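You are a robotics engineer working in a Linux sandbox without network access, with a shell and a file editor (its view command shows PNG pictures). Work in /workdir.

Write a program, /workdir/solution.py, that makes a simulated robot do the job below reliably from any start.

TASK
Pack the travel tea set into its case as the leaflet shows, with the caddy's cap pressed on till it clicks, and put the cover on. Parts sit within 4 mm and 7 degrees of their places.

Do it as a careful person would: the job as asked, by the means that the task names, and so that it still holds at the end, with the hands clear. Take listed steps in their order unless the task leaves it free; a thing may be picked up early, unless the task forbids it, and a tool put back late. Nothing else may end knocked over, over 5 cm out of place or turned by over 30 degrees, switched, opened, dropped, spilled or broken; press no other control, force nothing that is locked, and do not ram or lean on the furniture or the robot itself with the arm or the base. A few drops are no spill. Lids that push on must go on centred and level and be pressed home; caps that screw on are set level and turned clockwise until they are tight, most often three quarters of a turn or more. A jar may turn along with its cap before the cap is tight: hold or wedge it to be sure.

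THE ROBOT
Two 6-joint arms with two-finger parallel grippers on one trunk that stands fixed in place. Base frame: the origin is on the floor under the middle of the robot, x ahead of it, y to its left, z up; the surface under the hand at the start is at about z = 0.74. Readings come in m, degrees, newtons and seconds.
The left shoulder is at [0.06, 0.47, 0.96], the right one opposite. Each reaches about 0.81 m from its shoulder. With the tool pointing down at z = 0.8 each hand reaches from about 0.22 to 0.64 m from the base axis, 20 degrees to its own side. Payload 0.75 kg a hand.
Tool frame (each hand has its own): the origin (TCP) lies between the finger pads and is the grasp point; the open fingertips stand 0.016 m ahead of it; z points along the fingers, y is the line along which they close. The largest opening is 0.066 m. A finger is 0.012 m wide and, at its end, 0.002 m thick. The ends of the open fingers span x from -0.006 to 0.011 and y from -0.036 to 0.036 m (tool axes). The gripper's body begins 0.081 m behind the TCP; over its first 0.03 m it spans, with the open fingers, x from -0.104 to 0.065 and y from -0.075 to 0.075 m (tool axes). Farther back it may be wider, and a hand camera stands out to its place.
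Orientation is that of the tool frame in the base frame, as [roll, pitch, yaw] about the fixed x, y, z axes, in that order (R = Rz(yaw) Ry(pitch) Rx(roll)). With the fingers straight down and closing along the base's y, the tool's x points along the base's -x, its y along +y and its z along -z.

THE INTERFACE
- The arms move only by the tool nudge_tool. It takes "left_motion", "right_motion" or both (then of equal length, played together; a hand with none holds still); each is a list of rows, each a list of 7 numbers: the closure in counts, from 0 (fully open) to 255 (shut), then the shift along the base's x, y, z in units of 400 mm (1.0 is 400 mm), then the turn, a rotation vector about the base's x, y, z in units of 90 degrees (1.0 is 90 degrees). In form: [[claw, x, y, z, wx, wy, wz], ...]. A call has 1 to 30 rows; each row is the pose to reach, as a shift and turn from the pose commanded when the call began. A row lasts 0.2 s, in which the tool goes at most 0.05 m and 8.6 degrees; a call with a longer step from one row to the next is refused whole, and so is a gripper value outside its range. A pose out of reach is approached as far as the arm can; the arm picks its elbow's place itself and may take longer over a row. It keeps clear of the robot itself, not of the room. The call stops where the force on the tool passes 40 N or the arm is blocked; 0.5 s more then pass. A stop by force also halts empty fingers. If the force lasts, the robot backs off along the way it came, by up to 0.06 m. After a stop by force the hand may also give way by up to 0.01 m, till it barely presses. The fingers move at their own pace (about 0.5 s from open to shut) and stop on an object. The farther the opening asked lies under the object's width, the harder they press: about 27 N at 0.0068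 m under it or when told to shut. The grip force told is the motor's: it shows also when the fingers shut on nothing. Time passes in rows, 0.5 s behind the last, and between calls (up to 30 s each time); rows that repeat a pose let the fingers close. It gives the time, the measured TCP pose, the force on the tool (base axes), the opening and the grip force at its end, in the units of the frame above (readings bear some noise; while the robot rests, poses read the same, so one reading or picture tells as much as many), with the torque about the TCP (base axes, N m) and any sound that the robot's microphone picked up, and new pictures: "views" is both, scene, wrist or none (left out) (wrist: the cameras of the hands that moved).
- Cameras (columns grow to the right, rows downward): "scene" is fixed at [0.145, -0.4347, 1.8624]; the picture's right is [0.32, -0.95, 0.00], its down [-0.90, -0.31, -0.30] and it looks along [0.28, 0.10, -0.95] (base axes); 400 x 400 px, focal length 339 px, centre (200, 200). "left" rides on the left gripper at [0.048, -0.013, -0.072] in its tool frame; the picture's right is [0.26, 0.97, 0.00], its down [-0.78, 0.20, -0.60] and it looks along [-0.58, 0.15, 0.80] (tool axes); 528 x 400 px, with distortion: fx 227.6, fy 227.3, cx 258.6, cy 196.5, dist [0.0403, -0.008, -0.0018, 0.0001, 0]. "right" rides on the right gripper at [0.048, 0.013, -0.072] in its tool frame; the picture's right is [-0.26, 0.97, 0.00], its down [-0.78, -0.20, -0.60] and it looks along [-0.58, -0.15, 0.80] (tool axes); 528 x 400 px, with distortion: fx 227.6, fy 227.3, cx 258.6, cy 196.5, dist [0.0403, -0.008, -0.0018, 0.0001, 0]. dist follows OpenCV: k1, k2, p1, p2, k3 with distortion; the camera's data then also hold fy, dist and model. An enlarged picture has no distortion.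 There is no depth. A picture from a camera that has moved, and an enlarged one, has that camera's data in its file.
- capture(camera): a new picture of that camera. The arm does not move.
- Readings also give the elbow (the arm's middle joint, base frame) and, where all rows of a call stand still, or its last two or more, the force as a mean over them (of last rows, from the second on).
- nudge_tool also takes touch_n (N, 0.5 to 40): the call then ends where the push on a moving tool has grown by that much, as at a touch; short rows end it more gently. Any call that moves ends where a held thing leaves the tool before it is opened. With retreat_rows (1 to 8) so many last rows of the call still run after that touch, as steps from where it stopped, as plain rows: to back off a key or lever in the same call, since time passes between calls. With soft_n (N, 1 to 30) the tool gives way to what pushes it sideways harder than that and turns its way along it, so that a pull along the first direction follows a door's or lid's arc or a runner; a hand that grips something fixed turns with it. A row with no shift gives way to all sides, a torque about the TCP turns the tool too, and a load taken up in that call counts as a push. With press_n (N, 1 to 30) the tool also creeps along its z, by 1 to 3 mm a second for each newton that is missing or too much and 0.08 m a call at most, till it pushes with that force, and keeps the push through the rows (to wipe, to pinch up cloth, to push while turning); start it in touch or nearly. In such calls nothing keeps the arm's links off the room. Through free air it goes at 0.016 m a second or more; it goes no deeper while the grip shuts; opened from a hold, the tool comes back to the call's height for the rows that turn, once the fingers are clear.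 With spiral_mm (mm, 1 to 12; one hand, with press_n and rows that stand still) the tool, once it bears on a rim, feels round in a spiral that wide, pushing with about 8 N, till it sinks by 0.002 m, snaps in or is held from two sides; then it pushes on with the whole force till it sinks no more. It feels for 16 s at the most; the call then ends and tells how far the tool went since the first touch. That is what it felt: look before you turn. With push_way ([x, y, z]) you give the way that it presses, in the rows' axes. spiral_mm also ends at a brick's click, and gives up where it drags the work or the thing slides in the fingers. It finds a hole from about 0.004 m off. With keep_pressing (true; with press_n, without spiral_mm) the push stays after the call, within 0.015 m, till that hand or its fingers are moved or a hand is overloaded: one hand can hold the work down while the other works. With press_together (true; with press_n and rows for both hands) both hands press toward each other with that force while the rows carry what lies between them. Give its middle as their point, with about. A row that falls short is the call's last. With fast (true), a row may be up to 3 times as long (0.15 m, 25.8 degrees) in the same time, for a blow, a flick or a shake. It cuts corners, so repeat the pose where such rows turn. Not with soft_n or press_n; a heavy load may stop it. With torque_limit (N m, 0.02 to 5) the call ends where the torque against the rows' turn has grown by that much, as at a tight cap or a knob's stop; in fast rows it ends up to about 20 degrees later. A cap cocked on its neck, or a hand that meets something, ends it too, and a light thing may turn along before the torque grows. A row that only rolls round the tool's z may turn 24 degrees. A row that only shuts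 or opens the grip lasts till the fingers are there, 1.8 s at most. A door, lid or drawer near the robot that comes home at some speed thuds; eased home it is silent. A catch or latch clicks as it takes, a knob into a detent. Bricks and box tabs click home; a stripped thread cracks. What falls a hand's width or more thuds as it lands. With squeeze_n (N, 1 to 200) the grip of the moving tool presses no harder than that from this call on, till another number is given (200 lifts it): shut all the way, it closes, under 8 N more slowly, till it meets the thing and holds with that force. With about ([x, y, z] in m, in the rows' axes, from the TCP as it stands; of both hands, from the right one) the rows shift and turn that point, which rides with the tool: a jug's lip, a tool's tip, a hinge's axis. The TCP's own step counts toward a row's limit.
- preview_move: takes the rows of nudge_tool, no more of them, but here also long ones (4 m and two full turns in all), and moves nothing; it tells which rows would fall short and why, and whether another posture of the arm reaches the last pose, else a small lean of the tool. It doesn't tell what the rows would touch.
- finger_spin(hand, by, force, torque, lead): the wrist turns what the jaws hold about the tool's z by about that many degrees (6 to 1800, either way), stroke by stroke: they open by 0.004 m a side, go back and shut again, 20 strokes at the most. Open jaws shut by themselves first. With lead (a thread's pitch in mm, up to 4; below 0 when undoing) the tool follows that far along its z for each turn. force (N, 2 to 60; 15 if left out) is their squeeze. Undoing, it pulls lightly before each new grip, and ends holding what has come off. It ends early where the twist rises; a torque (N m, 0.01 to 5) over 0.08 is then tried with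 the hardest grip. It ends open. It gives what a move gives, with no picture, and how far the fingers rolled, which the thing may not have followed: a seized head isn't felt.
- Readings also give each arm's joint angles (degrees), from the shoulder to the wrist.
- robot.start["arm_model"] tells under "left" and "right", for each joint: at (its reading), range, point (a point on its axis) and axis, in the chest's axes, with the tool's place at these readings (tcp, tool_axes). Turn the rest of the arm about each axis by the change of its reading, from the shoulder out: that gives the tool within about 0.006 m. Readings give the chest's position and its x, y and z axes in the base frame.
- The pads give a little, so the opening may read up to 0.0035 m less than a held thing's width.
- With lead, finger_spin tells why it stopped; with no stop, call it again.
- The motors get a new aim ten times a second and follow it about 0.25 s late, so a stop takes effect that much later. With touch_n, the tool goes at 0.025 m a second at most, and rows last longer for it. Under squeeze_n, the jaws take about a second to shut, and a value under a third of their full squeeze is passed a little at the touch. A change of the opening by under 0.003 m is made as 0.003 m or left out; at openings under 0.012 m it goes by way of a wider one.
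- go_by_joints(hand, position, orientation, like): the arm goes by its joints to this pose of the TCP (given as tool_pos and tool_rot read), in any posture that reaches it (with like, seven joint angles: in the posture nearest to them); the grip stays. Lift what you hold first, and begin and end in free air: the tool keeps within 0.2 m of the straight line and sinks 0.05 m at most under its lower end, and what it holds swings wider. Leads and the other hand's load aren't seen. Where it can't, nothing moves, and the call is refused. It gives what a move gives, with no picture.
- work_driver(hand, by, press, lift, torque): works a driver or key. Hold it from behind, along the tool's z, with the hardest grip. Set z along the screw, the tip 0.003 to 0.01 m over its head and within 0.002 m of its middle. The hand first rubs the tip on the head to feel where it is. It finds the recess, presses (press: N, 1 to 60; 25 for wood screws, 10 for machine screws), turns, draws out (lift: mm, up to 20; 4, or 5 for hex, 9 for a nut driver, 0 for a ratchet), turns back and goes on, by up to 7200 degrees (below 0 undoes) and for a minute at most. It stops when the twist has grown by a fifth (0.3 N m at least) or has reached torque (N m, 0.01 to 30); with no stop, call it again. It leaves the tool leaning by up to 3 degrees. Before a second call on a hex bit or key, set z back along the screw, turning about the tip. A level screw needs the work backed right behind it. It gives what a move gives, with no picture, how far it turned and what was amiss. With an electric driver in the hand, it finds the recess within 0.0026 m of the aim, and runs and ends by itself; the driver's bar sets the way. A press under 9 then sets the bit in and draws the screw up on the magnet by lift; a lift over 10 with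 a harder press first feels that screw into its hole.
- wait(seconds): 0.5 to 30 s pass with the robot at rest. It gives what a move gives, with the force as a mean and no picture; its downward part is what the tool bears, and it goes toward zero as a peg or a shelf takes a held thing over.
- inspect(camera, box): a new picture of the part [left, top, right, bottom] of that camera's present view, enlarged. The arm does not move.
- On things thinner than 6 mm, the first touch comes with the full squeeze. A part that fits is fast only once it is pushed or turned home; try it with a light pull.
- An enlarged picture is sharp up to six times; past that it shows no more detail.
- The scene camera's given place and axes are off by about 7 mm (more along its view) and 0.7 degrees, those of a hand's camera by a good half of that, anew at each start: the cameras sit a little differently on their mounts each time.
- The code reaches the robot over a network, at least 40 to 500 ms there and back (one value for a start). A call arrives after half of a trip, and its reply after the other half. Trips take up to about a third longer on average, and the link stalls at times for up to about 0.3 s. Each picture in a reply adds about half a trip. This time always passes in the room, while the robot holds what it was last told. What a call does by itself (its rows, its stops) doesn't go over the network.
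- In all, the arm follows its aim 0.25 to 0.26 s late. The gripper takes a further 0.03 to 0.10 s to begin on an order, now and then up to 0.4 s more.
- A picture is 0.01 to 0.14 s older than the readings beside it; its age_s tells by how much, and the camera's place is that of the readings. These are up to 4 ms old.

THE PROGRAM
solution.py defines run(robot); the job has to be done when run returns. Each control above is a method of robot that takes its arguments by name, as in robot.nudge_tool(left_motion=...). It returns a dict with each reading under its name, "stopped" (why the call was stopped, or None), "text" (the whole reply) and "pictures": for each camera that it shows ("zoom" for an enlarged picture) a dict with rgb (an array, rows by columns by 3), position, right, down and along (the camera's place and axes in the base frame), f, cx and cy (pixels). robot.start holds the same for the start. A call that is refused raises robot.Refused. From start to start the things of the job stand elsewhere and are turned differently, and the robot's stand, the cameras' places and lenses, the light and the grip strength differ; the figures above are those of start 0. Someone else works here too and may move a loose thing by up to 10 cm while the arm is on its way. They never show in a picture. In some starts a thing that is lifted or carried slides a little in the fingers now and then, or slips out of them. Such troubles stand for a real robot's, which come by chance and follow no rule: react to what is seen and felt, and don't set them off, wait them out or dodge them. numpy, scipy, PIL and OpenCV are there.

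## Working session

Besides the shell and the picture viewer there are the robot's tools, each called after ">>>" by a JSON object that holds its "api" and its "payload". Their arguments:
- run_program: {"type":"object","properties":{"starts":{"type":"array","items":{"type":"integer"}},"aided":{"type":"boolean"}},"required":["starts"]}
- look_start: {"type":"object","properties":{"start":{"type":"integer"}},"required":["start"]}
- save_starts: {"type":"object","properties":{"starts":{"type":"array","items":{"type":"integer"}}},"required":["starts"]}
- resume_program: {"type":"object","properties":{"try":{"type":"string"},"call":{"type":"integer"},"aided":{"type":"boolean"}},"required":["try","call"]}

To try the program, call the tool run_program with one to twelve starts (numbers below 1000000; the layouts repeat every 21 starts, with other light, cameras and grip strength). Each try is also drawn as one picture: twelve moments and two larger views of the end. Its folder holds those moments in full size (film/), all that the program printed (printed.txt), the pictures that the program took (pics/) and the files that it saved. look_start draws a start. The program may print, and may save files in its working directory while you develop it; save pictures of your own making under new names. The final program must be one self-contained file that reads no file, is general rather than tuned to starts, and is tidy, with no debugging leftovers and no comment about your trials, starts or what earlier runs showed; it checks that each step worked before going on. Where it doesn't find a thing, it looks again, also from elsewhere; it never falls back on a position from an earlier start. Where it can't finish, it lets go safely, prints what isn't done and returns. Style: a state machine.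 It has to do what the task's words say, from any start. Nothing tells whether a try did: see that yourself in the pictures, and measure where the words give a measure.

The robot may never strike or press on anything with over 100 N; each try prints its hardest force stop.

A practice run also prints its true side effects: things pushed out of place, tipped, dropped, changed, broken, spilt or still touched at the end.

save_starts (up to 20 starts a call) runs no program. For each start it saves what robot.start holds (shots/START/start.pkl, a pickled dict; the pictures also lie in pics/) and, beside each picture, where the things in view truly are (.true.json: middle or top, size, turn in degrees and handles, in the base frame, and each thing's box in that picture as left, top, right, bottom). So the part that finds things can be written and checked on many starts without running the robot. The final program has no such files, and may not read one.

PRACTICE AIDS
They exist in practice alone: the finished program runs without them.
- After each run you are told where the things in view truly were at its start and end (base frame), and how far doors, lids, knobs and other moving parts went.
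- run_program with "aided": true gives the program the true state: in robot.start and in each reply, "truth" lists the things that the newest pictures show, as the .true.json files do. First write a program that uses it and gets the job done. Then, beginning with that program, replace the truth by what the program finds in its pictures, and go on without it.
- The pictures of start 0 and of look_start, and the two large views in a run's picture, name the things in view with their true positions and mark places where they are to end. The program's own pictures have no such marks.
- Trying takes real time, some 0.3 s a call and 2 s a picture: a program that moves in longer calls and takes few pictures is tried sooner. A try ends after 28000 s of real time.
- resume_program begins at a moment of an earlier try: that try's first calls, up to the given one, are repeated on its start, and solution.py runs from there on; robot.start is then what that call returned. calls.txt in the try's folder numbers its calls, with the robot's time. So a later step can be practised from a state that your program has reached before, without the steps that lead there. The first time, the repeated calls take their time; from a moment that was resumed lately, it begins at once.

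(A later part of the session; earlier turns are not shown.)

>>> {"api": "run_program", "payload": {"starts": [3,11,7,336,2,4,5,8,19,15,6,13], "aided": true}}

```text
start 3: the program ran to its end; ended at 465 s after 203 calls; force stops 0; side effects: none; picture: runs/037_start3/film.png
truly, at the start (base frame, m): fitted tea case middle [0.567, -0.213, 0.753], turned -89.0 degrees; clay brewing pot middle [0.64, 0.062, 0.771], turned -141.0 degrees; sharing pitcher middle [0.63, 0.212, 0.778], turned -90.0 degrees; sealed travel caddy middle [0.724, 0.216, 0.771], turned -85.0 degrees; tasting cup middle [0.47, 0.028, 0.765], turned -90.0 degrees; tasting cup middle [0.47, 0.212, 0.765], turned -90.0 degrees; tasting cup middle [0.388, -0.034, 0.761], turned -163.0 degrees; tasting cup middle [0.48, 0.11, 0.765], turned -72.0 degrees; steel infuser middle [0.55, 0.028, 0.766], turned -90.0 degrees; clay pot lid middle [0.55, 0.212, 0.761], turned -90.0 degrees; bamboo tea scoop middle [0.412, 0.133, 0.755], turned -91.0 degrees; bamboo case cover middle [0.492, -0.561, 0.8], turned 129.0 degrees; travel caddy cap middle [0.55, 0.12, 0.756], turned -90.0 degrees; tea ware board middle [0.51, 0.12, 0.744], turned -90.0 degrees; checked towel middle [0.444, 0.45, 0.762], its own corners [[0.352, 0.549, 0.771], [0.352, 0.343, 0.774], [0.539, 0.356, 0.746], [0.55, 0.567, 0.746]], 36% lying open
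truly, at the end (base frame, m): fitted tea case middle [0.567, -0.213, 0.753], turned -89.0 degrees; clay brewing pot middle [0.64, 0.062, 0.771], turned -141.0 degrees; sharing pitcher middle [0.63, 0.212, 0.778], turned -90.0 degrees; sealed travel caddy middle [0.615, -0.303, 0.781], turned -169.0 degrees; tasting cup middle [0.47, 0.028, 0.765], turned -90.0 degrees; tasting cup middle [0.47, 0.212, 0.765], turned -90.0 degrees; tasting cup middle [0.388, -0.034, 0.761], turned -163.0 degrees; tasting cup middle [0.48, 0.11, 0.765], turned -72.0 degrees; steel infuser middle [0.55, 0.028, 0.766], turned -90.0 degrees; clay pot lid middle [0.55, 0.212, 0.761], turned -90.0 degrees; bamboo tea scoop middle [0.412, 0.133, 0.755], turned -91.0 degrees; bamboo case cover middle [0.492, -0.561, 0.8], turned 129.0 degrees; travel caddy cap middle [0.615, -0.303, 0.81], turned 79.0 degrees; checked towel middle [0.444, 0.45, 0.762], its own corners [[0.352, 0.549, 0.771], [0.352, 0.343, 0.774], [0.539, 0.356, 0.746], [0.55, 0.567, 0.746]], 36% lying open
201 finish cap w=58.5 f=[13.1  0.4 -4.5]
END calls=204 t=465 cpu=117 wall=858 left: ['scoop', 'green cup', 'blue cup', 'white cup', 'black cup', 'pot', 'pitcher', 'infuser', 'lid', 'cover'] {('search', 'cap'): 2}

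start 11: the program ran to its end; ended at 828 s after 312 calls; force stops 0; side effects: none; picture: runs/037_start11/film.png
truly, at the start (base frame, m): fitted tea case middle [0.524, -0.156, 0.753], turned -88.0 degrees; clay brewing pot middle [0.675, 0.198, 0.763], turned -104.0 degrees; sharing pitcher middle [0.638, 0.277, 0.774], turned -85.0 degrees; sealed travel caddy middle [0.58, 0.078, 0.779], turned -90.0 degrees; tasting cup middle [0.411, 0.087, 0.765], turned -85.0 degrees; tasting cup middle [0.42, 0.262, 0.765], turned -90.0 degrees; tasting cup middle [0.307, 0.012, 0.76], turned -14.0 degrees; tasting cup middle [0.42, 0.17, 0.765], turned -90.0 degrees; steel infuser middle [0.49, 0.071, 0.766], turned 167.0 degrees; clay pot lid middle [0.5, 0.262, 0.761], turned -90.0 degrees; bamboo tea scoop middle [0.303, 0.237, 0.755], turned -46.0 degrees; bamboo case cover middle [0.483, -0.489, 0.8], turned -98.0 degrees; travel caddy cap middle [0.5, 0.17, 0.756], turned -90.0 degrees; tea ware board middle [0.46, 0.17, 0.744], turned -90.0 degrees; checked towel middle [0.394, 0.5, 0.762], its own corners [[0.302, 0.599, 0.771], [0.302, 0.393, 0.774], [0.489, 0.406, 0.746], [0.5, 0.617, 0.746]], 36% lying open
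truly, at the end (base frame, m): fitted tea case middle [0.524, -0.156, 0.753], turned -88.0 degrees; clay brewing pot middle [0.675, 0.198, 0.763], turned -104.0 degrees; sharing pitcher middle [0.638, 0.277, 0.774], turned -85.0 degrees; sealed travel caddy middle [0.573, -0.246, 0.781], turned -97.0 degrees; tasting cup middle [0.411, 0.087, 0.765], turned -85.0 degrees; tasting cup middle [0.42, 0.262, 0.765], turned -90.0 degrees; tasting cup middle [0.307, 0.012, 0.76], turned -14.0 degrees; tasting cup middle [0.42, 0.17, 0.765], turned -90.0 degrees; steel infuser middle [0.49, 0.071, 0.766], turned 167.0 degrees; clay pot lid middle [0.5, 0.262, 0.761], turned -90.0 degrees; bamboo tea scoop middle [0.303, 0.237, 0.755], turned -47.0 degrees; bamboo case cover middle [0.483, -0.489, 0.8], turned -98.0 degrees; checked towel middle [0.394, 0.5, 0.762], its own corners [[0.302, 0.599, 0.771], [0.302, 0.393, 0.774], [0.489, 0.406, 0.746], [0.5, 0.617, 0.746]], 36% lying open; bamboo washing basket middle [0.5, 0.5, 0.777], turned -90.0 degrees
310 finish cap w=66.0 f=[10.3  7.3  0.7]
END calls=313 t=828 cpu=244 wall=1270 left: ['scoop', 'green cup', 'blue cup', 'white cup', 'black cup', 'pot', 'pitcher', 'cap', 'infuser', 'lid', 'cover'] {'cap': 10, 'blocked': 1, ('search', 'cap'): 6}

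start 7: the program ran to its end; ended at 695 s after 233 calls; force stops 0; side effects: none; picture: runs/037_start7/film.png
truly, at the start (base frame, m): fitted tea case middle [0.475, -0.103, 0.753], turned 171.0 degrees; clay brewing pot middle [0.58, 0.27, 0.771], turned -90.0 degrees; sharing pitcher middle [0.679, 0.386, 0.77], turned -147.0 degrees; sealed travel caddy middle [0.58, 0.178, 0.779], turned -90.0 degrees; tasting cup middle [0.501, 0.146, 0.765], turned 47.0 degrees; tasting cup middle [0.42, 0.362, 0.765], turned -90.0 degrees; tasting cup middle [0.582, 0.11, 0.757], turned -107.0 degrees; tasting cup middle [0.392, 0.294, 0.765], turned 103.0 degrees; steel infuser middle [0.671, 0.292, 0.758], turned -163.0 degrees; clay pot lid middle [0.494, 0.337, 0.761], turned 145.0 degrees; bamboo tea scoop middle [0.34, 0.32, 0.755], turned -90.0 degrees; bamboo case cover middle [0.475, -0.451, 0.8], turned -117.0 degrees; travel caddy cap middle [0.508, 0.227, 0.756], turned -98.0 degrees; tea ware board middle [0.46, 0.27, 0.744], turned -90.0 degrees
truly, at the end (base frame, m): fitted tea case middle [0.475, -0.103, 0.753], turned 171.0 degrees; clay brewing pot middle [0.58, 0.27, 0.771], turned -90.0 degrees; sealed travel caddy middle [0.376, -0.136, 0.781], turned -147.0 degrees; tasting cup middle [0.501, 0.146, 0.765], turned 47.0 degrees; tasting cup middle [0.42, 0.362, 0.765], turned -90.0 degrees; tasting cup middle [0.582, 0.11, 0.757], turned -107.0 degrees; tasting cup middle [0.392, 0.294, 0.765], turned 103.0 degrees; clay pot lid middle [0.494, 0.337, 0.761], turned 145.0 degrees; bamboo tea scoop middle [0.34, 0.32, 0.755], turned -90.0 degrees; bamboo case cover middle [0.475, -0.451, 0.8], turned -117.0 degrees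; travel caddy cap middle [0.378, -0.064, 0.774], turned -63.0 degrees; checked towel middle [0.394, 0.6, 0.762], its own corners [[0.302, 0.699, 0.771], [0.302, 0.493, 0.774], [0.489, 0.506, 0.746], [0.5, 0.717, 0.746]], 36% lying open; bamboo washing basket middle [0.5, 0.6, 0.777], turned -90.0 degrees; red t-shirt middle [0.599, 0.607, 0.783], its own corners (two of the hem, then the upper outer ends) [[0.518, 0.619, 0.747], [0.607, 0.634, 0.746], [0.618, 0.507, 0.746], [0.545, 0.683, 0.747]], the middle of its top edge [0.687, 0.547, 0.747], 16% lying open
231 finish cap w=66.0 f=[9.1 6.3 0.6]
END calls=234 t=694 cpu=245 wall=1195 left: ['scoop', 'green cup', 'blue cup', 'white cup', 'black cup', 'pot', 'pitcher', 'cap', 'infuser', 'lid', 'cover'] {'blocked': 1, ('search', 'cap'): 6}

start 336: the program ran to its end; ended at 993 s after 363 calls; force stops 0; side effects: none; picture: runs/037_start336/film.png
truly, at the start (base frame, m): fitted tea case middle [0.482, -0.362, 0.753], turned -105.0 degrees; clay brewing pot middle [0.676, 0.064, 0.763], turned 24.0 degrees; sharing pitcher middle [0.581, 0.1, 0.778], turned -126.0 degrees; sealed travel caddy middle [0.598, -0.131, 0.779], turned 46.0 degrees; tasting cup middle [0.433, -0.103, 0.765], turned 92.0 degrees; tasting cup middle [0.42, 0.062, 0.765], turned -90.0 degrees; tasting cup middle [0.313, -0.139, 0.765], turned -67.0 degrees; tasting cup middle [0.42, -0.03, 0.765], turned -90.0 degrees; steel infuser middle [0.5, -0.122, 0.766], turned -90.0 degrees; clay pot lid middle [0.5, 0.062, 0.761], turned -90.0 degrees; bamboo tea scoop middle [0.323, 0.012, 0.755], turned -25.0 degrees; bamboo case cover middle [0.473, -0.697, 0.8], turned 178.0 degrees; travel caddy cap middle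 [0.497, -0.012, 0.756], turned -4.0 degrees; travel tea set leaflet middle [0.767, -0.347, 0.873], turned -89.0 degrees; checked towel middle [0.394, 0.3, 0.762], its own corners [[0.302, 0.399, 0.771], [0.302, 0.193, 0.774], [0.489, 0.206, 0.746], [0.5, 0.417, 0.746]], 36% lying open; bamboo washing basket middle [0.5, 0.3, 0.777], turned -90.0 degrees
truly, at the end (base frame, m): fitted tea case middle [0.482, -0.362, 0.753], turned -105.0 degrees; clay brewing pot middle [0.676, 0.064, 0.763], turned 24.0 degrees; sharing pitcher middle [0.581, 0.1, 0.778], turned -126.0 degrees; sealed travel caddy middle [0.505, -0.463, 0.781], turned 32.0 degrees; tasting cup middle [0.433, -0.103, 0.765], turned 92.0 degrees; tasting cup middle [0.42, 0.062, 0.765], turned -90.0 degrees; tasting cup middle [0.313, -0.139, 0.765], turned -67.0 degrees; tasting cup middle [0.42, -0.03, 0.765], turned -90.0 degrees; steel infuser middle [0.5, -0.122, 0.766], turned -90.0 degrees; clay pot lid middle [0.5, 0.062, 0.761], turned -90.0 degrees; bamboo tea scoop middle [0.323, 0.012, 0.755], turned -25.0 degrees; bamboo case cover middle [0.473, -0.697, 0.8], turned 178.0 degrees; travel caddy cap middle [0.505, -0.463, 0.81], turned -142.0 degrees
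360 finish cap w=57.7 f=[-0.2  0.  -5. ]
END calls=364 t=993 cpu=281 wall=1490 left: ['scoop', 'green cup', 'blue cup', 'white cup', 'black cup', 'pot', 'pitcher', 'infuser', 'lid', 'cover'] {'cap': 12, ('search', 'cap'): 2, ('retry', 'cap'): 3, ('divert', 'cap'): 1}

start 2: the program ran to its end; ended at 442 s after 202 calls; force stops 0; side effects: none; picture: runs/037_start2/film.png
truly, at the start (base frame, m): fitted tea case middle [0.48, -0.354, 0.753], turned -86.0 degrees; clay brewing pot middle [0.58, -0.03, 0.771], turned -90.0 degrees; sharing pitcher middle [0.652, -0.014, 0.77], turned -96.0 degrees; sealed travel caddy middle [0.58, -0.122, 0.779], turned -90.0 degrees; tasting cup middle [0.292, -0.198, 0.757], turned -115.0 degrees; tasting cup middle [0.404, 0.052, 0.765], turned 140.0 degrees; tasting cup middle [0.34, -0.122, 0.765], turned -90.0 degrees; tasting cup middle [0.42, -0.03, 0.765], turned -90.0 degrees; steel infuser middle [0.585, 0.069, 0.766], turned -144.0 degrees; clay pot lid middle [0.5, 0.062, 0.761], turned -90.0 degrees; bamboo tea scoop middle [0.34, 0.02, 0.755], turned -90.0 degrees; bamboo case cover middle [0.451, -0.704, 0.8], turned -54.0 degrees; travel caddy cap middle [0.5, -0.03, 0.756], turned -90.0 degrees; tea ware board middle [0.46, -0.03, 0.744], turned -90.0 degrees; checked towel middle [0.394, 0.3, 0.762], its own corners [[0.302, 0.399, 0.771], [0.302, 0.193, 0.774], [0.489, 0.206, 0.746], [0.5, 0.417, 0.746]], 36% lying open; bamboo washing basket middle [0.5, 0.3, 0.777], turned -90.0 degrees
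truly, at the end (base frame, m): fitted tea case middle [0.48, -0.354, 0.753], turned -86.0 degrees; clay brewing pot middle [0.58, -0.03, 0.771], turned -90.0 degrees; sharing pitcher middle [0.652, -0.014, 0.77], turned -96.0 degrees; sealed travel caddy middle [0.534, -0.442, 0.781], turned -121.0 degrees; tasting cup middle [0.292, -0.198, 0.757], turned -115.0 degrees; tasting cup middle [0.404, 0.052, 0.765], turned 140.0 degrees; tasting cup middle [0.34, -0.122, 0.765], turned -90.0 degrees; tasting cup middle [0.42, -0.03, 0.765], turned -90.0 degrees; steel infuser middle [0.585, 0.069, 0.766], turned -144.0 degrees; clay pot lid middle [0.5, 0.062, 0.761], turned -90.0 degrees; bamboo tea scoop middle [0.34, 0.02, 0.755], turned -90.0 degrees; bamboo case cover middle [0.451, -0.704, 0.8], turned -54.0 degrees; travel caddy cap middle [0.534, -0.442, 0.81], turned -158.0 degrees
200 finish cap w=57.6 f=[-1.   1.7 -5.8]
END calls=203 t=442 cpu=113 wall=749 left: ['scoop', 'green cup', 'blue cup', 'white cup', 'black cup', 'pot', 'pitcher', 'infuser', 'lid', 'cover'] {'cap': 4, ('search', 'cap'): 2}

start 4: the program ran to its end; ended at 581 s after 221 calls; force stops 0; side effects: none; picture: runs/037_start4/film.png
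truly, at the start (base frame, m): fitted tea case middle [0.508, -0.169, 0.753], turned -88.0 degrees; clay brewing pot middle [0.595, 0.181, 0.771], turned 164.0 degrees; sharing pitcher middle [0.58, 0.262, 0.778], turned -90.0 degrees; sealed travel caddy middle [0.676, 0.256, 0.771], turned -121.0 degrees; tasting cup middle [0.413, 0.091, 0.765], turned 30.0 degrees; tasting cup middle [0.42, 0.262, 0.765], turned -90.0 degrees; tasting cup middle [0.304, 0.042, 0.765], turned -174.0 degrees; tasting cup middle [0.42, 0.17, 0.765], turned -90.0 degrees; steel infuser middle [0.583, 0.083, 0.766], turned -166.0 degrees; clay pot lid middle [0.5, 0.262, 0.761], turned -90.0 degrees; bamboo tea scoop middle [0.347, 0.194, 0.755], turned -97.0 degrees; bamboo case cover middle [0.451, -0.509, 0.8], turned 42.0 degrees; travel caddy cap middle [0.5, 0.17, 0.756], turned -90.0 degrees; tea ware board middle [0.46, 0.17, 0.744], turned -90.0 degrees; checked towel middle [0.394, 0.5, 0.762], its own corners [[0.302, 0.599, 0.771], [0.302, 0.393, 0.774], [0.489, 0.406, 0.746], [0.5, 0.617, 0.746]], 36% lying open; bamboo washing basket middle [0.5, 0.5, 0.777], turned -90.0 degrees
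truly, at the end (base frame, m): fitted tea case middle [0.508, -0.169, 0.753], turned -88.0 degrees; clay brewing pot middle [0.595, 0.181, 0.771], turned 164.0 degrees; sharing pitcher middle [0.58, 0.262, 0.778], turned -90.0 degrees; sealed travel caddy middle [0.559, -0.259, 0.781], turned 128.0 degrees; tasting cup middle [0.413, 0.091, 0.765], turned 30.0 degrees; tasting cup middle [0.42, 0.262, 0.765], turned -90.0 degrees; tasting cup middle [0.304, 0.042, 0.765], turned -174.0 degrees; steel infuser middle [0.583, 0.083, 0.766], turned -166.0 degrees; bamboo tea scoop middle [0.347, 0.194, 0.755], turned -97.0 degrees; bamboo case cover middle [0.451, -0.509, 0.8], turned 42.0 degrees; travel caddy cap middle [0.559, -0.259, 0.81], turned 19.0 degrees; checked towel middle [0.394, 0.5, 0.762], its own corners [[0.302, 0.599, 0.771], [0.302, 0.393, 0.774], [0.489, 0.406, 0.746], [0.5, 0.617, 0.746]], 36% lying open; bamboo washing basket middle [0.5, 0.5, 0.777], turned -90.0 degrees
219 finish cap w=58.3 f=[-0.5 -1.1 -4.2]
END calls=222 t=581 cpu=111 wall=895 left: ['scoop', 'green cup', 'blue cup', 'white cup', 'black cup', 'pot', 'pitcher', 'infuser', 'lid', 'cover'] {'cap': 6, 'blocked': 1, ('search', 'cap'): 2}

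start 5: the program ran to its end; ended at 511 s after 205 calls; force stops 0; side effects: none; picture: runs/037_start5/film.png
truly, at the start (base frame, m): fitted tea case middle [0.465, -0.171, 0.753], turned 0.0 degrees; clay brewing pot middle [0.669, 0.265, 0.763], turned -90.0 degrees; sharing pitcher middle [0.666, 0.175, 0.77], turned -61.0 degrees; sealed travel caddy middle [0.58, 0.078, 0.779], turned -90.0 degrees; tasting cup middle [0.42, 0.078, 0.765], turned -90.0 degrees; tasting cup middle [0.42, 0.262, 0.765], turned -90.0 degrees; tasting cup middle [0.275, 0.101, 0.76], turned 110.0 degrees; tasting cup middle [0.463, 0.167, 0.765], turned 8.0 degrees; steel infuser middle [0.5, 0.078, 0.766], turned -90.0 degrees; clay pot lid middle [0.5, 0.262, 0.761], turned -90.0 degrees; bamboo tea scoop middle [0.36, 0.175, 0.755], turned 146.0 degrees; bamboo case cover middle [0.437, -0.543, 0.8], turned -52.0 degrees; travel caddy cap middle [0.569, 0.141, 0.756], turned -93.0 degrees; tea ware board middle [0.46, 0.17, 0.744], turned -90.0 degrees; checked towel middle [0.394, 0.5, 0.762], its own corners [[0.302, 0.599, 0.771], [0.302, 0.393, 0.774], [0.489, 0.406, 0.746], [0.5, 0.617, 0.746]], 36% lying open; bamboo washing basket middle [0.5, 0.5, 0.777], turned -90.0 degrees
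truly, at the end (base frame, m): fitted tea case middle [0.465, -0.171, 0.753], turned 0.0 degrees; clay brewing pot middle [0.669, 0.265, 0.763], turned -90.0 degrees; sharing pitcher middle [0.666, 0.175, 0.77], turned -61.0 degrees; sealed travel caddy middle [0.558, -0.124, 0.781], turned -135.0 degrees; tasting cup middle [0.42, 0.078, 0.765], turned -90.0 degrees; tasting cup middle [0.42, 0.262, 0.765], turned -90.0 degrees; tasting cup middle [0.275, 0.101, 0.76], turned 110.0 degrees; tasting cup middle [0.463, 0.167, 0.765], turned 8.0 degrees; steel infuser middle [0.5, 0.078, 0.766], turned -90.0 degrees; clay pot lid middle [0.5, 0.262, 0.761], turned -90.0 degrees; bamboo tea scoop middle [0.36, 0.175, 0.755], turned 146.0 degrees; bamboo case cover middle [0.437, -0.543, 0.8], turned -52.0 degrees; travel caddy cap middle [0.558, -0.124, 0.81], turned 97.0 degrees; checked towel middle [0.394, 0.5, 0.762], its own corners [[0.302, 0.599, 0.771], [0.302, 0.393, 0.774], [0.489, 0.406, 0.746], [0.5, 0.617, 0.746]], 36% lying open; bamboo washing basket middle [0.5, 0.5, 0.777], turned -90.0 degrees; red t-shirt middle [0.599, 0.507, 0.783], its own corners (two of the hem, then the upper outer ends) [[0.518, 0.519, 0.747], [0.607, 0.534, 0.746], [0.618, 0.407, 0.746], [0.545, 0.583, 0.747]], the middle of its top edge [0.687, 0.447, 0.747], 16% lying open
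203 finish cap w=58.4 f=[-0.5  1.  -6.6]
END calls=206 t=511 cpu=160 wall=974 left: ['scoop', 'green cup', 'blue cup', 'white cup', 'black cup', 'pot', 'pitcher', 'infuser', 'lid', 'cover'] {('search', 'cap'): 6}

start 8: the program ran to its end; ended at 461 s after 172 calls; force stops 0; side effects: none; picture: runs/037_start8/film.png
truly, at the start (base frame, m): fitted tea case middle [0.504, -0.164, 0.753], turned -90.0 degrees; clay brewing pot middle [0.58, 0.17, 0.771], turned -90.0 degrees; sharing pitcher middle [0.676, 0.252, 0.77], turned 112.0 degrees; sealed travel caddy middle [0.664, 0.147, 0.771], turned -158.0 degrees; tasting cup middle [0.472, 0.076, 0.765], turned -153.0 degrees; tasting cup middle [0.42, 0.262, 0.765], turned -90.0 degrees; tasting cup middle [0.316, 0.102, 0.765], turned -65.0 degrees; tasting cup middle [0.4, 0.193, 0.765], turned -91.0 degrees; steel infuser middle [0.55, 0.078, 0.766], turned -20.0 degrees; clay pot lid middle [0.533, 0.266, 0.761], turned -39.0 degrees; bamboo tea scoop middle [0.34, 0.22, 0.755], turned -90.0 degrees; bamboo case cover middle [0.537, -0.52, 0.8], turned -160.0 degrees; travel caddy cap middle [0.464, 0.157, 0.756], turned 94.0 degrees; tea ware board middle [0.46, 0.17, 0.744], turned -90.0 degrees; checked towel middle [0.394, 0.5, 0.762], its own corners [[0.302, 0.599, 0.771], [0.302, 0.393, 0.774], [0.489, 0.406, 0.746], [0.5, 0.617, 0.746]], 36% lying open; bamboo washing basket middle [0.5, 0.5, 0.777], turned -90.0 degrees
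truly, at the end (base frame, m): fitted tea case middle [0.504, -0.164, 0.753], turned -90.0 degrees; clay brewing pot middle [0.58, 0.17, 0.771], turned -90.0 degrees; sharing pitcher middle [0.676, 0.252, 0.77], turned 112.0 degrees; sealed travel caddy middle [0.552, -0.256, 0.781], turned 143.0 degrees; tasting cup middle [0.472, 0.076, 0.765], turned -153.0 degrees; tasting cup middle [0.42, 0.262, 0.765], turned -90.0 degrees; tasting cup middle [0.316, 0.102, 0.765], turned -66.0 degrees; tasting cup middle [0.4, 0.193, 0.765], turned -92.0 degrees; steel infuser middle [0.55, 0.078, 0.766], turned -20.0 degrees; clay pot lid middle [0.533, 0.266, 0.761], turned -39.0 degrees; bamboo tea scoop middle [0.34, 0.22, 0.755], turned -90.0 degrees; bamboo case cover middle [0.537, -0.52, 0.8], turned -160.0 degrees; travel caddy cap middle [0.552, -0.256, 0.81], turned -169.0 degrees; checked towel middle [0.394, 0.5, 0.762], its own corners [[0.302, 0.599, 0.771], [0.302, 0.393, 0.774], [0.489, 0.406, 0.746], [0.5, 0.617, 0.746]], 36% lying open; bamboo washing basket middle [0.5, 0.5, 0.777], turned -90.0 degrees
169 finish cap w=57.6 f=[-6.1 -8.3  2.5]
END calls=173 t=460 cpu=117 wall=847 left: ['scoop', 'green cup', 'blue cup', 'white cup', 'black cup', 'pot', 'pitcher', 'infuser', 'lid', 'cover'] {('search', 'cap'): 2}

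start 19: the program ran to its end; ended at 718 s after 295 calls; force stops 0; side effects: none; picture: runs/037_start19/film.png
truly, at the start (base frame, m): fitted tea case middle [0.473, -0.21, 0.753], turned -85.0 degrees; clay brewing pot middle [0.67, 0.235, 0.763], turned 29.0 degrees; sharing pitcher middle [0.583, 0.3, 0.778], turned 4.0 degrees; sealed travel caddy middle [0.675, 0.13, 0.771], turned 142.0 degrees; tasting cup middle [0.386, 0.091, 0.765], turned -125.0 degrees; tasting cup middle [0.42, 0.262, 0.765], turned -90.0 degrees; tasting cup middle [0.328, 0.01, 0.757], turned 70.0 degrees; tasting cup middle [0.427, 0.181, 0.765], turned 57.0 degrees; steel infuser middle [0.5, 0.078, 0.766], turned -90.0 degrees; clay pot lid middle [0.5, 0.262, 0.761], turned -90.0 degrees; bamboo tea scoop middle [0.289, 0.191, 0.752], turned -103.0 degrees; bamboo case cover middle [0.527, -0.551, 0.8], turned 16.0 degrees; travel caddy cap middle [0.506, 0.152, 0.756], turned 131.0 degrees; tea ware board middle [0.46, 0.17, 0.744], turned -90.0 degrees
truly, at the end (base frame, m): fitted tea case middle [0.473, -0.21, 0.753], turned -85.0 degrees; clay brewing pot middle [0.67, 0.235, 0.763], turned 29.0 degrees; sharing pitcher middle [0.583, 0.3, 0.778], turned 4.0 degrees; sealed travel caddy middle [0.529, -0.296, 0.781], turned 122.0 degrees; tasting cup middle [0.386, 0.091, 0.765], turned -125.0 degrees; tasting cup middle [0.42, 0.262, 0.765], turned -90.0 degrees; tasting cup middle [0.328, 0.01, 0.757], turned 70.0 degrees; tasting cup middle [0.42, -0.008, 0.757], turned 13.0 degrees; steel infuser middle [0.501, 0.078, 0.766], turned -90.0 degrees; clay pot lid middle [0.5, 0.262, 0.761], turned -90.0 degrees; bamboo tea scoop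 middle [0.289, 0.191, 0.752], turned -103.0 degrees; bamboo case cover middle [0.527, -0.551, 0.8], turned 16.0 degrees; travel caddy cap middle [0.529, -0.296, 0.81], turned -53.0 degrees; checked towel middle [0.394, 0.5, 0.762], its own corners [[0.302, 0.599, 0.771], [0.302, 0.393, 0.774], [0.489, 0.406, 0.746], [0.5, 0.617, 0.746]], 36% lying open; bamboo washing basket middle [0.5, 0.5, 0.777], turned -90.0 degrees
293 finish cap w=58.3 f=[-1.4  1.3 -5.8]
END calls=296 t=718 cpu=237 wall=1249 left: ['scoop', 'green cup', 'blue cup', 'white cup', 'black cup', 'pot', 'pitcher', 'infuser', 'lid', 'cover'] {'cap': 10, 'blocked': 1, ('search', 'cap'): 4, 'room': 2}

start 15: the program ran to its end; ended at 645 s after 257 calls; force stops 0; side effects: none; picture: runs/037_start15/film.png
truly, at the start (base frame, m): fitted tea case middle [0.491, -0.148, 0.753], turned -85.0 degrees; clay brewing pot middle [0.677, 0.278, 0.763], turned -23.0 degrees; sharing pitcher middle [0.58, 0.262, 0.778], turned -90.0 degrees; sealed travel caddy middle [0.654, 0.199, 0.771], turned 0.0 degrees; tasting cup middle [0.42, 0.078, 0.765], turned -90.0 degrees; tasting cup middle [0.389, 0.245, 0.765], turned -173.0 degrees; tasting cup middle [0.347, 0.06, 0.765], turned 132.0 degrees; tasting cup middle [0.465, 0.175, 0.765], turned 50.0 degrees; steel infuser middle [0.5, 0.078, 0.766], turned -90.0 degrees; clay pot lid middle [0.5, 0.262, 0.761], turned -90.0 degrees; bamboo tea scoop middle [0.308, 0.245, 0.755], turned 108.0 degrees; bamboo case cover middle [0.498, -0.524, 0.8], turned -95.0 degrees; travel caddy cap middle [0.574, 0.141, 0.756], turned -177.0 degrees; tea ware board middle [0.46, 0.17, 0.744], turned -90.0 degrees; checked towel middle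 [0.394, 0.5, 0.762], its own corners [[0.302, 0.599, 0.771], [0.302, 0.393, 0.774], [0.489, 0.406, 0.746], [0.5, 0.617, 0.746]], 36% lying open; bamboo washing basket middle [0.5, 0.5, 0.777], turned -90.0 degrees
truly, at the end (base frame, m): fitted tea case middle [0.491, -0.147, 0.753], turned -85.0 degrees; clay brewing pot middle [0.677, 0.278, 0.763], turned -23.0 degrees; sharing pitcher middle [0.58, 0.262, 0.778], turned -90.0 degrees; sealed travel caddy middle [0.547, -0.234, 0.781], turned -67.0 degrees; tasting cup middle [0.42, 0.078, 0.765], turned -90.0 degrees; tasting cup middle [0.389, 0.245, 0.765], turned -173.0 degrees; tasting cup middle [0.347, 0.06, 0.765], turned 132.0 degrees; tasting cup middle [0.465, 0.175, 0.765], turned 50.0 degrees; steel infuser middle [0.486, 0.073, 0.766], turned -88.0 degrees; clay pot lid middle [0.5, 0.262, 0.761], turned -90.0 degrees; bamboo tea scoop middle [0.308, 0.245, 0.755], turned 108.0 degrees; bamboo case cover middle [0.498, -0.524, 0.8], turned -95.0 degrees; travel caddy cap middle [0.547, -0.234, 0.81], turned -54.0 degrees; checked towel middle [0.394, 0.5, 0.762], its own corners [[0.302, 0.599, 0.771], [0.302, 0.393, 0.774], [0.489, 0.406, 0.746], [0.5, 0.617, 0.746]], 36% lying open; bamboo washing basket middle [0.5, 0.5, 0.777], turned -90.0 degrees
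255 finish cap w=57.6 f=[ 0.   0.1 -6. ]
END calls=258 t=645 cpu=148 wall=1058 left: ['scoop', 'green cup', 'blue cup', 'white cup', 'black cup', 'pot', 'pitcher', 'infuser', 'lid', 'cover'] {'caddy': 3, 'cap': 4, ('search', 'cap'): 2, ('retry', 'cap'): 1}

start 6: the program ran to its end; ended at 662 s after 247 calls; force stops 0; side effects: none; picture: runs/037_start6/film.png
truly, at the start (base frame, m): fitted tea case middle [0.505, -0.137, 0.753], turned -93.0 degrees; clay brewing pot middle [0.674, 0.12, 0.763], turned -159.0 degrees; sharing pitcher middle [0.61, 0.303, 0.778], turned -147.0 degrees; sealed travel caddy middle [0.673, 0.217, 0.771], turned -109.0 degrees; tasting cup middle [0.442, 0.071, 0.765], turned 151.0 degrees; tasting cup middle [0.42, 0.262, 0.765], turned -90.0 degrees; tasting cup middle [0.349, 0.126, 0.765], turned -79.0 degrees; tasting cup middle [0.42, 0.17, 0.765], turned -90.0 degrees; steel infuser middle [0.536, 0.069, 0.766], turned -122.0 degrees; clay pot lid middle [0.5, 0.262, 0.761], turned -90.0 degrees; bamboo tea scoop middle [0.309, 0.243, 0.755], turned 54.0 degrees; bamboo case cover middle [0.443, -0.489, 0.8], turned -16.0 degrees; travel caddy cap middle [0.488, 0.183, 0.756], turned -67.0 degrees; tea ware board middle [0.46, 0.17, 0.744], turned -90.0 degrees; checked towel middle [0.394, 0.5, 0.762], its own corners [[0.302, 0.599, 0.771], [0.302, 0.393, 0.774], [0.489, 0.406, 0.746], [0.5, 0.617, 0.746]], 36% lying open; bamboo washing basket middle [0.5, 0.5, 0.777], turned -90.0 degrees
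truly, at the end (base frame, m): fitted tea case middle [0.505, -0.137, 0.753], turned -93.0 degrees; clay brewing pot middle [0.674, 0.12, 0.763], turned -159.0 degrees; sharing pitcher middle [0.61, 0.303, 0.778], turned -147.0 degrees; sealed travel caddy middle [0.549, -0.231, 0.781], turned 152.0 degrees; tasting cup middle [0.442, 0.071, 0.765], turned 151.0 degrees; tasting cup middle [0.42, 0.262, 0.765], turned -90.0 degrees; tasting cup middle [0.349, 0.126, 0.765], turned -79.0 degrees; tasting cup middle [0.415, 0.178, 0.765], turned -84.0 degrees; steel infuser middle [0.536, 0.069, 0.766], turned -122.0 degrees; clay pot lid middle [0.5, 0.262, 0.761], turned -90.0 degrees; bamboo tea scoop middle [0.309, 0.243, 0.755], turned 54.0 degrees; bamboo case cover middle [0.443, -0.489, 0.8], turned -16.0 degrees; travel caddy cap middle [0.549, -0.231, 0.81], turned -157.0 degrees; checked towel middle [0.394, 0.5, 0.762], its own corners [[0.302, 0.599, 0.771], [0.302, 0.393, 0.774], [0.489, 0.406, 0.746], [0.5, 0.617, 0.746]], 36% lying open; bamboo washing basket middle [0.5, 0.5, 0.777], turned -90.0 degrees
244 finish cap w=58.2 f=[-0.6 -1.2 -4.9]
END calls=248 t=661 cpu=158 wall=1129 left: ['scoop', 'green cup', 'blue cup', 'white cup', 'black cup', 'pot', 'pitcher', 'infuser', 'lid', 'cover'] {'cap': 3, ('search', 'cap'): 2, ('retry', 'cap'): 1}

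start 13: the program ran to its end; ended at 924 s after 332 calls; force stops 0; side effects: none; picture: runs/037_start13/film.png
truly, at the start (base frame, m): fitted tea case middle [0.407, -0.239, 0.753], turned -178.0 degrees; clay brewing pot middle [0.673, 0.257, 0.763], turned 155.0 degrees; sharing pitcher middle [0.596, 0.166, 0.778], turned -80.0 degrees; sealed travel caddy middle [0.539, 0.098, 0.779], turned 0.0 degrees; tasting cup middle [0.283, 0.181, 0.761], turned 93.0 degrees; tasting cup middle [0.405, 0.224, 0.765], turned 121.0 degrees; tasting cup middle [0.453, 0.068, 0.765], turned -125.0 degrees; tasting cup middle [0.397, 0.148, 0.765], turned 26.0 degrees; steel infuser middle [0.671, 0.124, 0.758], turned -94.0 degrees; clay pot lid middle [0.5, 0.262, 0.761], turned -90.0 degrees; bamboo tea scoop middle [0.34, 0.22, 0.755], turned -90.0 degrees; bamboo case cover middle [0.454, -0.545, 0.8], turned 140.0 degrees; travel caddy cap middle [0.498, 0.191, 0.756], turned 1.0 degrees; tea ware board middle [0.46, 0.17, 0.744], turned -90.0 degrees
truly, at the end (base frame, m): fitted tea case middle [0.407, -0.239, 0.753], turned -178.0 degrees; clay brewing pot middle [0.673, 0.257, 0.763], turned 155.0 degrees; sharing pitcher middle [0.596, 0.166, 0.778], turned -80.0 degrees; sealed travel caddy middle [0.317, -0.29, 0.781], turned -35.0 degrees; tasting cup middle [0.283, 0.181, 0.761], turned 93.0 degrees; tasting cup middle [0.405, 0.224, 0.765], turned 121.0 degrees; tasting cup middle [0.45, 0.067, 0.765], turned -124.0 degrees; tasting cup middle [0.397, 0.148, 0.765], turned 26.0 degrees; steel infuser middle [0.671, 0.124, 0.758], turned -94.0 degrees; clay pot lid middle [0.5, 0.262, 0.761], turned -90.0 degrees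; bamboo tea scoop middle [0.34, 0.22, 0.755], turned -90.0 degrees; bamboo case cover middle [0.454, -0.545, 0.8], turned 140.0 degrees; travel caddy cap middle [0.317, -0.29, 0.81], turned -11.0 degrees; checked towel middle [0.394, 0.5, 0.762], its own corners [[0.302, 0.599, 0.771], [0.302, 0.393, 0.774], [0.489, 0.406, 0.746], [0.5, 0.617, 0.746]], 36% lying open; bamboo washing basket middle [0.5, 0.5, 0.777], turned -90.0 degrees
329 finish cap w=58.3 f=[-2.4 -8.9  4.9]
END calls=333 t=924 cpu=219 wall=1384 left: ['scoop', 'green cup', 'blue cup', 'white cup', 'black cup', 'pot', 'pitcher', 'infuser', 'lid', 'cover'] {'cap': 4, ('divert', 'cap'): 14, 'blocked': 1, ('retry', 'cap'): 1, ('search', 'cap'): 2}
```

```bash
cd /workdir && awk '/DROP/{f=1} f' runs/037_start11/trace.txt | grep -v "miss\|TEXT\|WAY" | cut -c1-190 | head -90
```

```text
   DROP 145 cap seat let go at [0.573, -0.244, 0.851] tilt 47 -> [([0.594, -0.303, 0.763], 127)]
   BLOCKED 145 ('injected',) ['<module>', 'run', 'run_', 'step', 'carry']
Held up: injected
145 recover cap w=66.0 f=[-15.2 -12.7   0.9]
The cap has slipped out of the fingers.
146 search cap w=0.0 f=[-11.6  -8.6   1.2]
   look 150: 2 seen LOST {'cap'}  
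   look 152: 2 seen LOST {'cap'}  
   look 154: 1 seen LOST {'cap'}  
154 preview cap w=66.0 f=[-12.5  -3.8  -1. ]
   look 157: 2 seen | case 0.84 [-1.8 -1.5 -0.5] tilt 0/0 yaw 0.4 
   look 158: 3 seen | caddy 0.84 [ 0.6 -1.3  0. ] tilt 0/0 
== cap right cost 6.9 tilt 33/52 seat t=363 cpu=79 wall=601
   look 164: 3 seen | cap 0.72 [-160.9  126.1   40.9] tilt 76/127 
164 preview cap w=62.0 f=[ 0.4 -1.   0.6]
   look 169: 2 seen | case 0.84 [-1.9 -2.  -0.5] tilt 0/0 yaw 0.5 
   look 170: 3 seen | caddy 0.81 [ 0.7 -1.6  0.1] tilt 0/0 
== cap right cost 6.1 tilt 25/52 seat t=398 cpu=86 wall=642
   look 175: 3 seen | cap 0.61 [-153.6  126.4    9.8] tilt 76/127 
175 preview cap w=62.0 f=[-16.6  -9.8  -0.2]
   look 179: 2 seen | case 0.82 [-1.6 -1.3 -0.5] tilt 0/0 yaw 0.4 
   look 180: 3 seen | caddy 0.86 [ 1.  -1.1  0.1] tilt 0/0 
== cap right cost 11.2 tilt 1/75 seat t=437 cpu=106 wall=768
   look 185: 2 seen | cap 0.78 [-165.   122.7   11.9] tilt 104/127 
185 preview cap w=62.0 f=[-9.  -7.5  0.8]
   look 189: 2 seen | case 0.85 [-1.  -1.2 -0.5] tilt 0/0 yaw 0.2 
   look 190: 3 seen | caddy 0.83 [ 1.2 -1.1  0.1] tilt 0/0 
== cap right cost 12.8 tilt 29/75 seat t=473 cpu=125 wall=848
   look 196: 2 seen | cap 0.83 [-173.6  120.7   26.3] tilt 76/127 
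196 preview cap w=62.0 f=[ 1.5  3.2 -4.6]
   look 201: 2 seen | case 0.84 [-1.9 -1.9 -0.5] tilt 0/0 yaw 0.5 
   look 202: 3 seen | caddy 0.85 [ 0.6 -1.6  0.1] tilt 0/0 
== cap right cost 5.6 tilt 25/52 seat t=508 cpu=130 wall=881
   look 207: 3 seen | cap 0.65 [-172.7  118.8   22.1] tilt 75/127 
   look 209: 2 seen | cap 0.69 [-169.7  117.8   12.2] tilt 75/127 
214 withdraw cap w=62.0 f=[-4.8 -3.1  0.8]
   look 216: 2 seen | cap 0.70 [-162.5  113.8   21.5] tilt 89/127 
216 preview cap w=62.0 f=[-2.7  0.3 -5.6]
   look 220: 2 seen | case 0.84 [-2.1 -1.8 -0.5] tilt 0/0 yaw 0.6 
   look 221: 3 seen | caddy 0.82 [ 0.8 -1.6  0.2] tilt 0/0 
== cap right cost 8.1 tilt 38/52 seat t=545 cpu=138 wall=934
   look 227: 2 seen | cap 0.74 [-180.   111.2   21.2] tilt 78/127 
227 preview cap w=62.0 f=[-2.8 -7.1  3.1]
   look 232: 2 seen | case 0.83 [-2.2 -1.6 -0.5] tilt 0/0 yaw 0.6 
   look 233: 3 seen | caddy 0.84 [ 0.4 -1.4  0.2] tilt 0/0 
== cap right cost 7.4 tilt 26/52 seat t=580 cpu=144 wall=967
   look 238: 3 seen | cap 0.67 [-179.4  110.9   17.5] tilt 77/127 
   look 240: 2 seen | cap 0.67 [-176.8  110.5    8.2] tilt 76/127 
244 withdraw cap w=62.0 f=[-5.4 -3.1  3.8]
   look 246: 2 seen | cap UNSEEN [-176.8  110.6    8.2] tilt 76/127 
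246 search cap w=62.0 f=[-14.5  -7.6  -0.3]
   look 249: 2 seen LOST {'cap'}  
   look 251: 3 seen LOST {'cap'}  
   look 253: 1 seen LOST {'cap'}  
253 preview cap w=66.0 f=[-9.7 -4.8 -0.9]
   look 256: 2 seen | case 0.83 [-2.2 -1.8 -0.5] tilt 0/0 yaw 0.6 
   look 257: 3 seen | caddy 0.83 [ 0.1 -1.3  0.1] tilt 0/0 
== cap right cost 18.8 tilt 27/52 seat t=656 cpu=188 wall=1095
   look 262: 2 seen | cap UNSEEN [-19.6 255.5   7.5] tilt 26/127 
262 search cap w=62.0 f=[19.8 11.9 -3.2]
   look 266: 3 seen LOST {'cap'}  
   look 268: 4 seen LOST {'cap'}  
   look 270: 2 seen LOST {'cap'}  
270 search cap w=66.0 f=[-9.6 -4.2  0.2]
   look 276: 2 seen LOST {'cap'}  
   look 278: 3 seen LOST {'cap'}  
   look 280: 3 seen LOST {'cap'}  
   look 282: 5 seen LOST {'cap'}  
   look 284: 4 seen LOST {'cap'}  
   look 286: 2 seen LOST {'cap'}  
   look 288: 3 seen LOST {'cap'}  
   look 290: 4 seen LOST {'cap'}  
   look 292: 5 seen LOST {'cap'}  
   look 296: 1 seen LOST {'cap'}  
   look 298: 1 seen LOST {'cap'}  
   look 300: 2 seen LOST {'cap'}  
   look 302: 2 seen LOST {'cap'}  
   look 304: 2 seen LOST {'cap'}  
   look 306: 2 seen LOST {'cap'}  
   look 308: 2 seen LOST {'cap'}  
   look 310: 1 seen LOST {'cap'}  
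310 finish cap w=66.0 f=[10.3  7.3  0.7]
END calls=313 t=828 cpu=244 wall=1270 left: ['scoop', 'green cup', 'blue cup', 'white cup', 'black cup', 'pot', 'pitcher', 'cap', 'infuser', 'lid', 'cover'] {'cap': 10, 'blocked': 1, ('searc
```

```bash
cd /workdir && awk '/FLIP begins|DROP/{f=1} f' runs/037_start13/trace.txt | grep -v "miss\|TEXT\|WAY" | cut -c1-170 | head -50
```

```text
   FLIP begins lying
== cap left cost 35.1 tilt 38/53 [0.505, -0.023, 0.763] t=248 cpu=68 wall=434
   look 102: 6 seen | cap 0.99 [ 2.8  1.3 -0.6] tilt 0/0 
   look 104: 3 seen LOST {'cap'} | cap UNSEEN [-34.1  80.2  -0.6] tilt 0/0 
== cap left cost 31.3 tilt 38/53 [0.505, -0.023, 0.763] t=300 cpu=90 wall=564
   look 108: 3 seen | cap 0.99 [ 1.9  2.1 -0.3] tilt 0/0 
   look 110: 3 seen | cap 0.68 [ 2.1  2.1 -0.5] tilt 0/0 
116 carry cap w=44.3 f=[-6.4  6.4  3.9]
   look 118: 6 seen  | held 0.97 [2.7 4.2 0.3] tilt 1/0 grip [-1.1  0.1  0.2  0.3 -0.7 -0. ]
120 line_up cap w=44.3 f=[-15.   12.    1.8]
The cap has slid in the fingers.
   look 121: 2 seen  | held 0.84 [ 3.8  1.4 -3. ] tilt 104/90 grip [-5.4 -0.4 -1.5  1.4 14.3  0.7]
121 carry cap w=44.3 f=[-15.   12.    1.8]
   look 123: 2 seen  | held 0.71 [ 3.1  1.3 -4. ] tilt 106/90 grip [-0.6 -0.3 -0.6 -0.7  1.6 -0.2]
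124 line_up cap w=44.3 f=[ 0.4  1.4 -5.8]
The cap has slid in the fingers.
   look 125: 2 seen  | held 0.81 [ 3.3  3.6 -0.6] tilt 73/74 grip [  3.4   0.3   2.8  -1.8 -15.5  -0.3]
125 carry cap w=44.3 f=[ 0.4  1.4 -5.8]
   look 126: 2 seen  | held 0.79 [ 3.2  4.7 -1.6] tilt 73/74 grip [-0.1  0.   0.1 -0.   0.4 -0. ]
127 line_up cap w=44.3 f=[0.  0.5 2.4]
The cap has slid in the fingers.
   look 128: 2 seen  | held 0.80 [ 3.5  2.7 -2.4] tilt 107/90 grip [-4.9 -0.8 -0.7 -0.7 17.1  0. ]
128 carry cap w=44.3 f=[0.  0.5 2.4]
   look 129: 2 seen  | held 0.76 [ 3.6  2.2 -2.7] tilt 107/90 grip [-0.1 -0.3 -0.5 -0.3  0.6 -0.1]
130 line_up cap w=44.3 f=[ 5.2 -2.3 -5.5]
The cap has slid in the fingers.
   look 131: 2 seen  | held 0.77 [ 3.3  6.6 -0.4] tilt 78/73 grip [  1.6   1.    3.5  -1.1 -11.6   0.1]
131 carry cap w=44.3 f=[ 5.2 -2.3 -5.5]
   look 132: 2 seen  | held 0.79 [ 3.2  6.7 -0.3] tilt 79/73 grip [-0.2  0.1  0.2  0.3  0.5  0.1]
133 line_up cap w=44.3 f=[ 1.6 -1.   1.2]
   look 134: 2 seen  | held 0.75 [ 2.3  5.9 -0. ] tilt 90/85 grip [-0.1  0.   0.1  0.5  0.8  0.1]
The cap has slid in the fingers.
   look 136: 2 seen  | held 0.87 [ 5.   1.7 -3.2] tilt 102/84 grip [-2.7  0.2 -4.2  5.4 13.   0. ]
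136 carry cap w=44.3 f=[-16.4  12.9   4.3]
The cap has slid in the fingers.
   look 138: 2 seen  | held 0.74 [ 3.3  6.  -0.4] tilt 89/84 grip [  2.1   0.6   4.4  -2.4 -12.7  -0.5]
139 line_up cap w=44.3 f=[ 17.4 -12.7  -5. ]
   look 140: 2 seen  | held 0.74 [ 2.7  6.2 -0.5] tilt 92/85 grip [-0.6  0.2  0.2  0.4  1.8  0.1]
The cap has slid in the fingers.
   look 142: 2 seen  | held 0.90 [4.6 6.5 2. ] tilt 81/80 grip [-0.3 -1.  -2.3 -4.3 -7.3 -0.5]
142 carry cap w=44.0 f=[-15.1  11.7   4.3]
   look 144: 2 seen  | held 0.72 [ 2.6  5.9 -0.3] tilt 83/80 grip [-1.   0.4 -1.  -0.1  1.5  0. ]
147 line_up cap w=44.0 f=[-9.5 11.2  2.3]
   look 148: 6 seen  | held 0.84 [2.8 3.4 2. ] tilt 4/5 grip [ 0.4 -0.1 -2.1 -0.3  0.5 -0. ]
   look 150: 2 seen  | held 0.84 [2.9 3.6 0.4] tilt 4/4 grip [ 0.6 -0.  -2.6 -0.7  1.  -0.1]
150 set_down cap w=44.0 f=[-4.4  5.4  3.2]
152 release cap w=44.0 f=[-0.6  0.9  5.7]
   look 156: 3 seen | cap 0.73 [ 2.3  2.1 -0.5] tilt 0/0 
== cap left cost 31.7 tilt 38/53 [0.505, -0.023, 0.763] t=442 cpu=129 wall=844
   look 161: 4 seen | cap 0.99 [ 2.5  1.9 -0.6] tilt 0/0 
```

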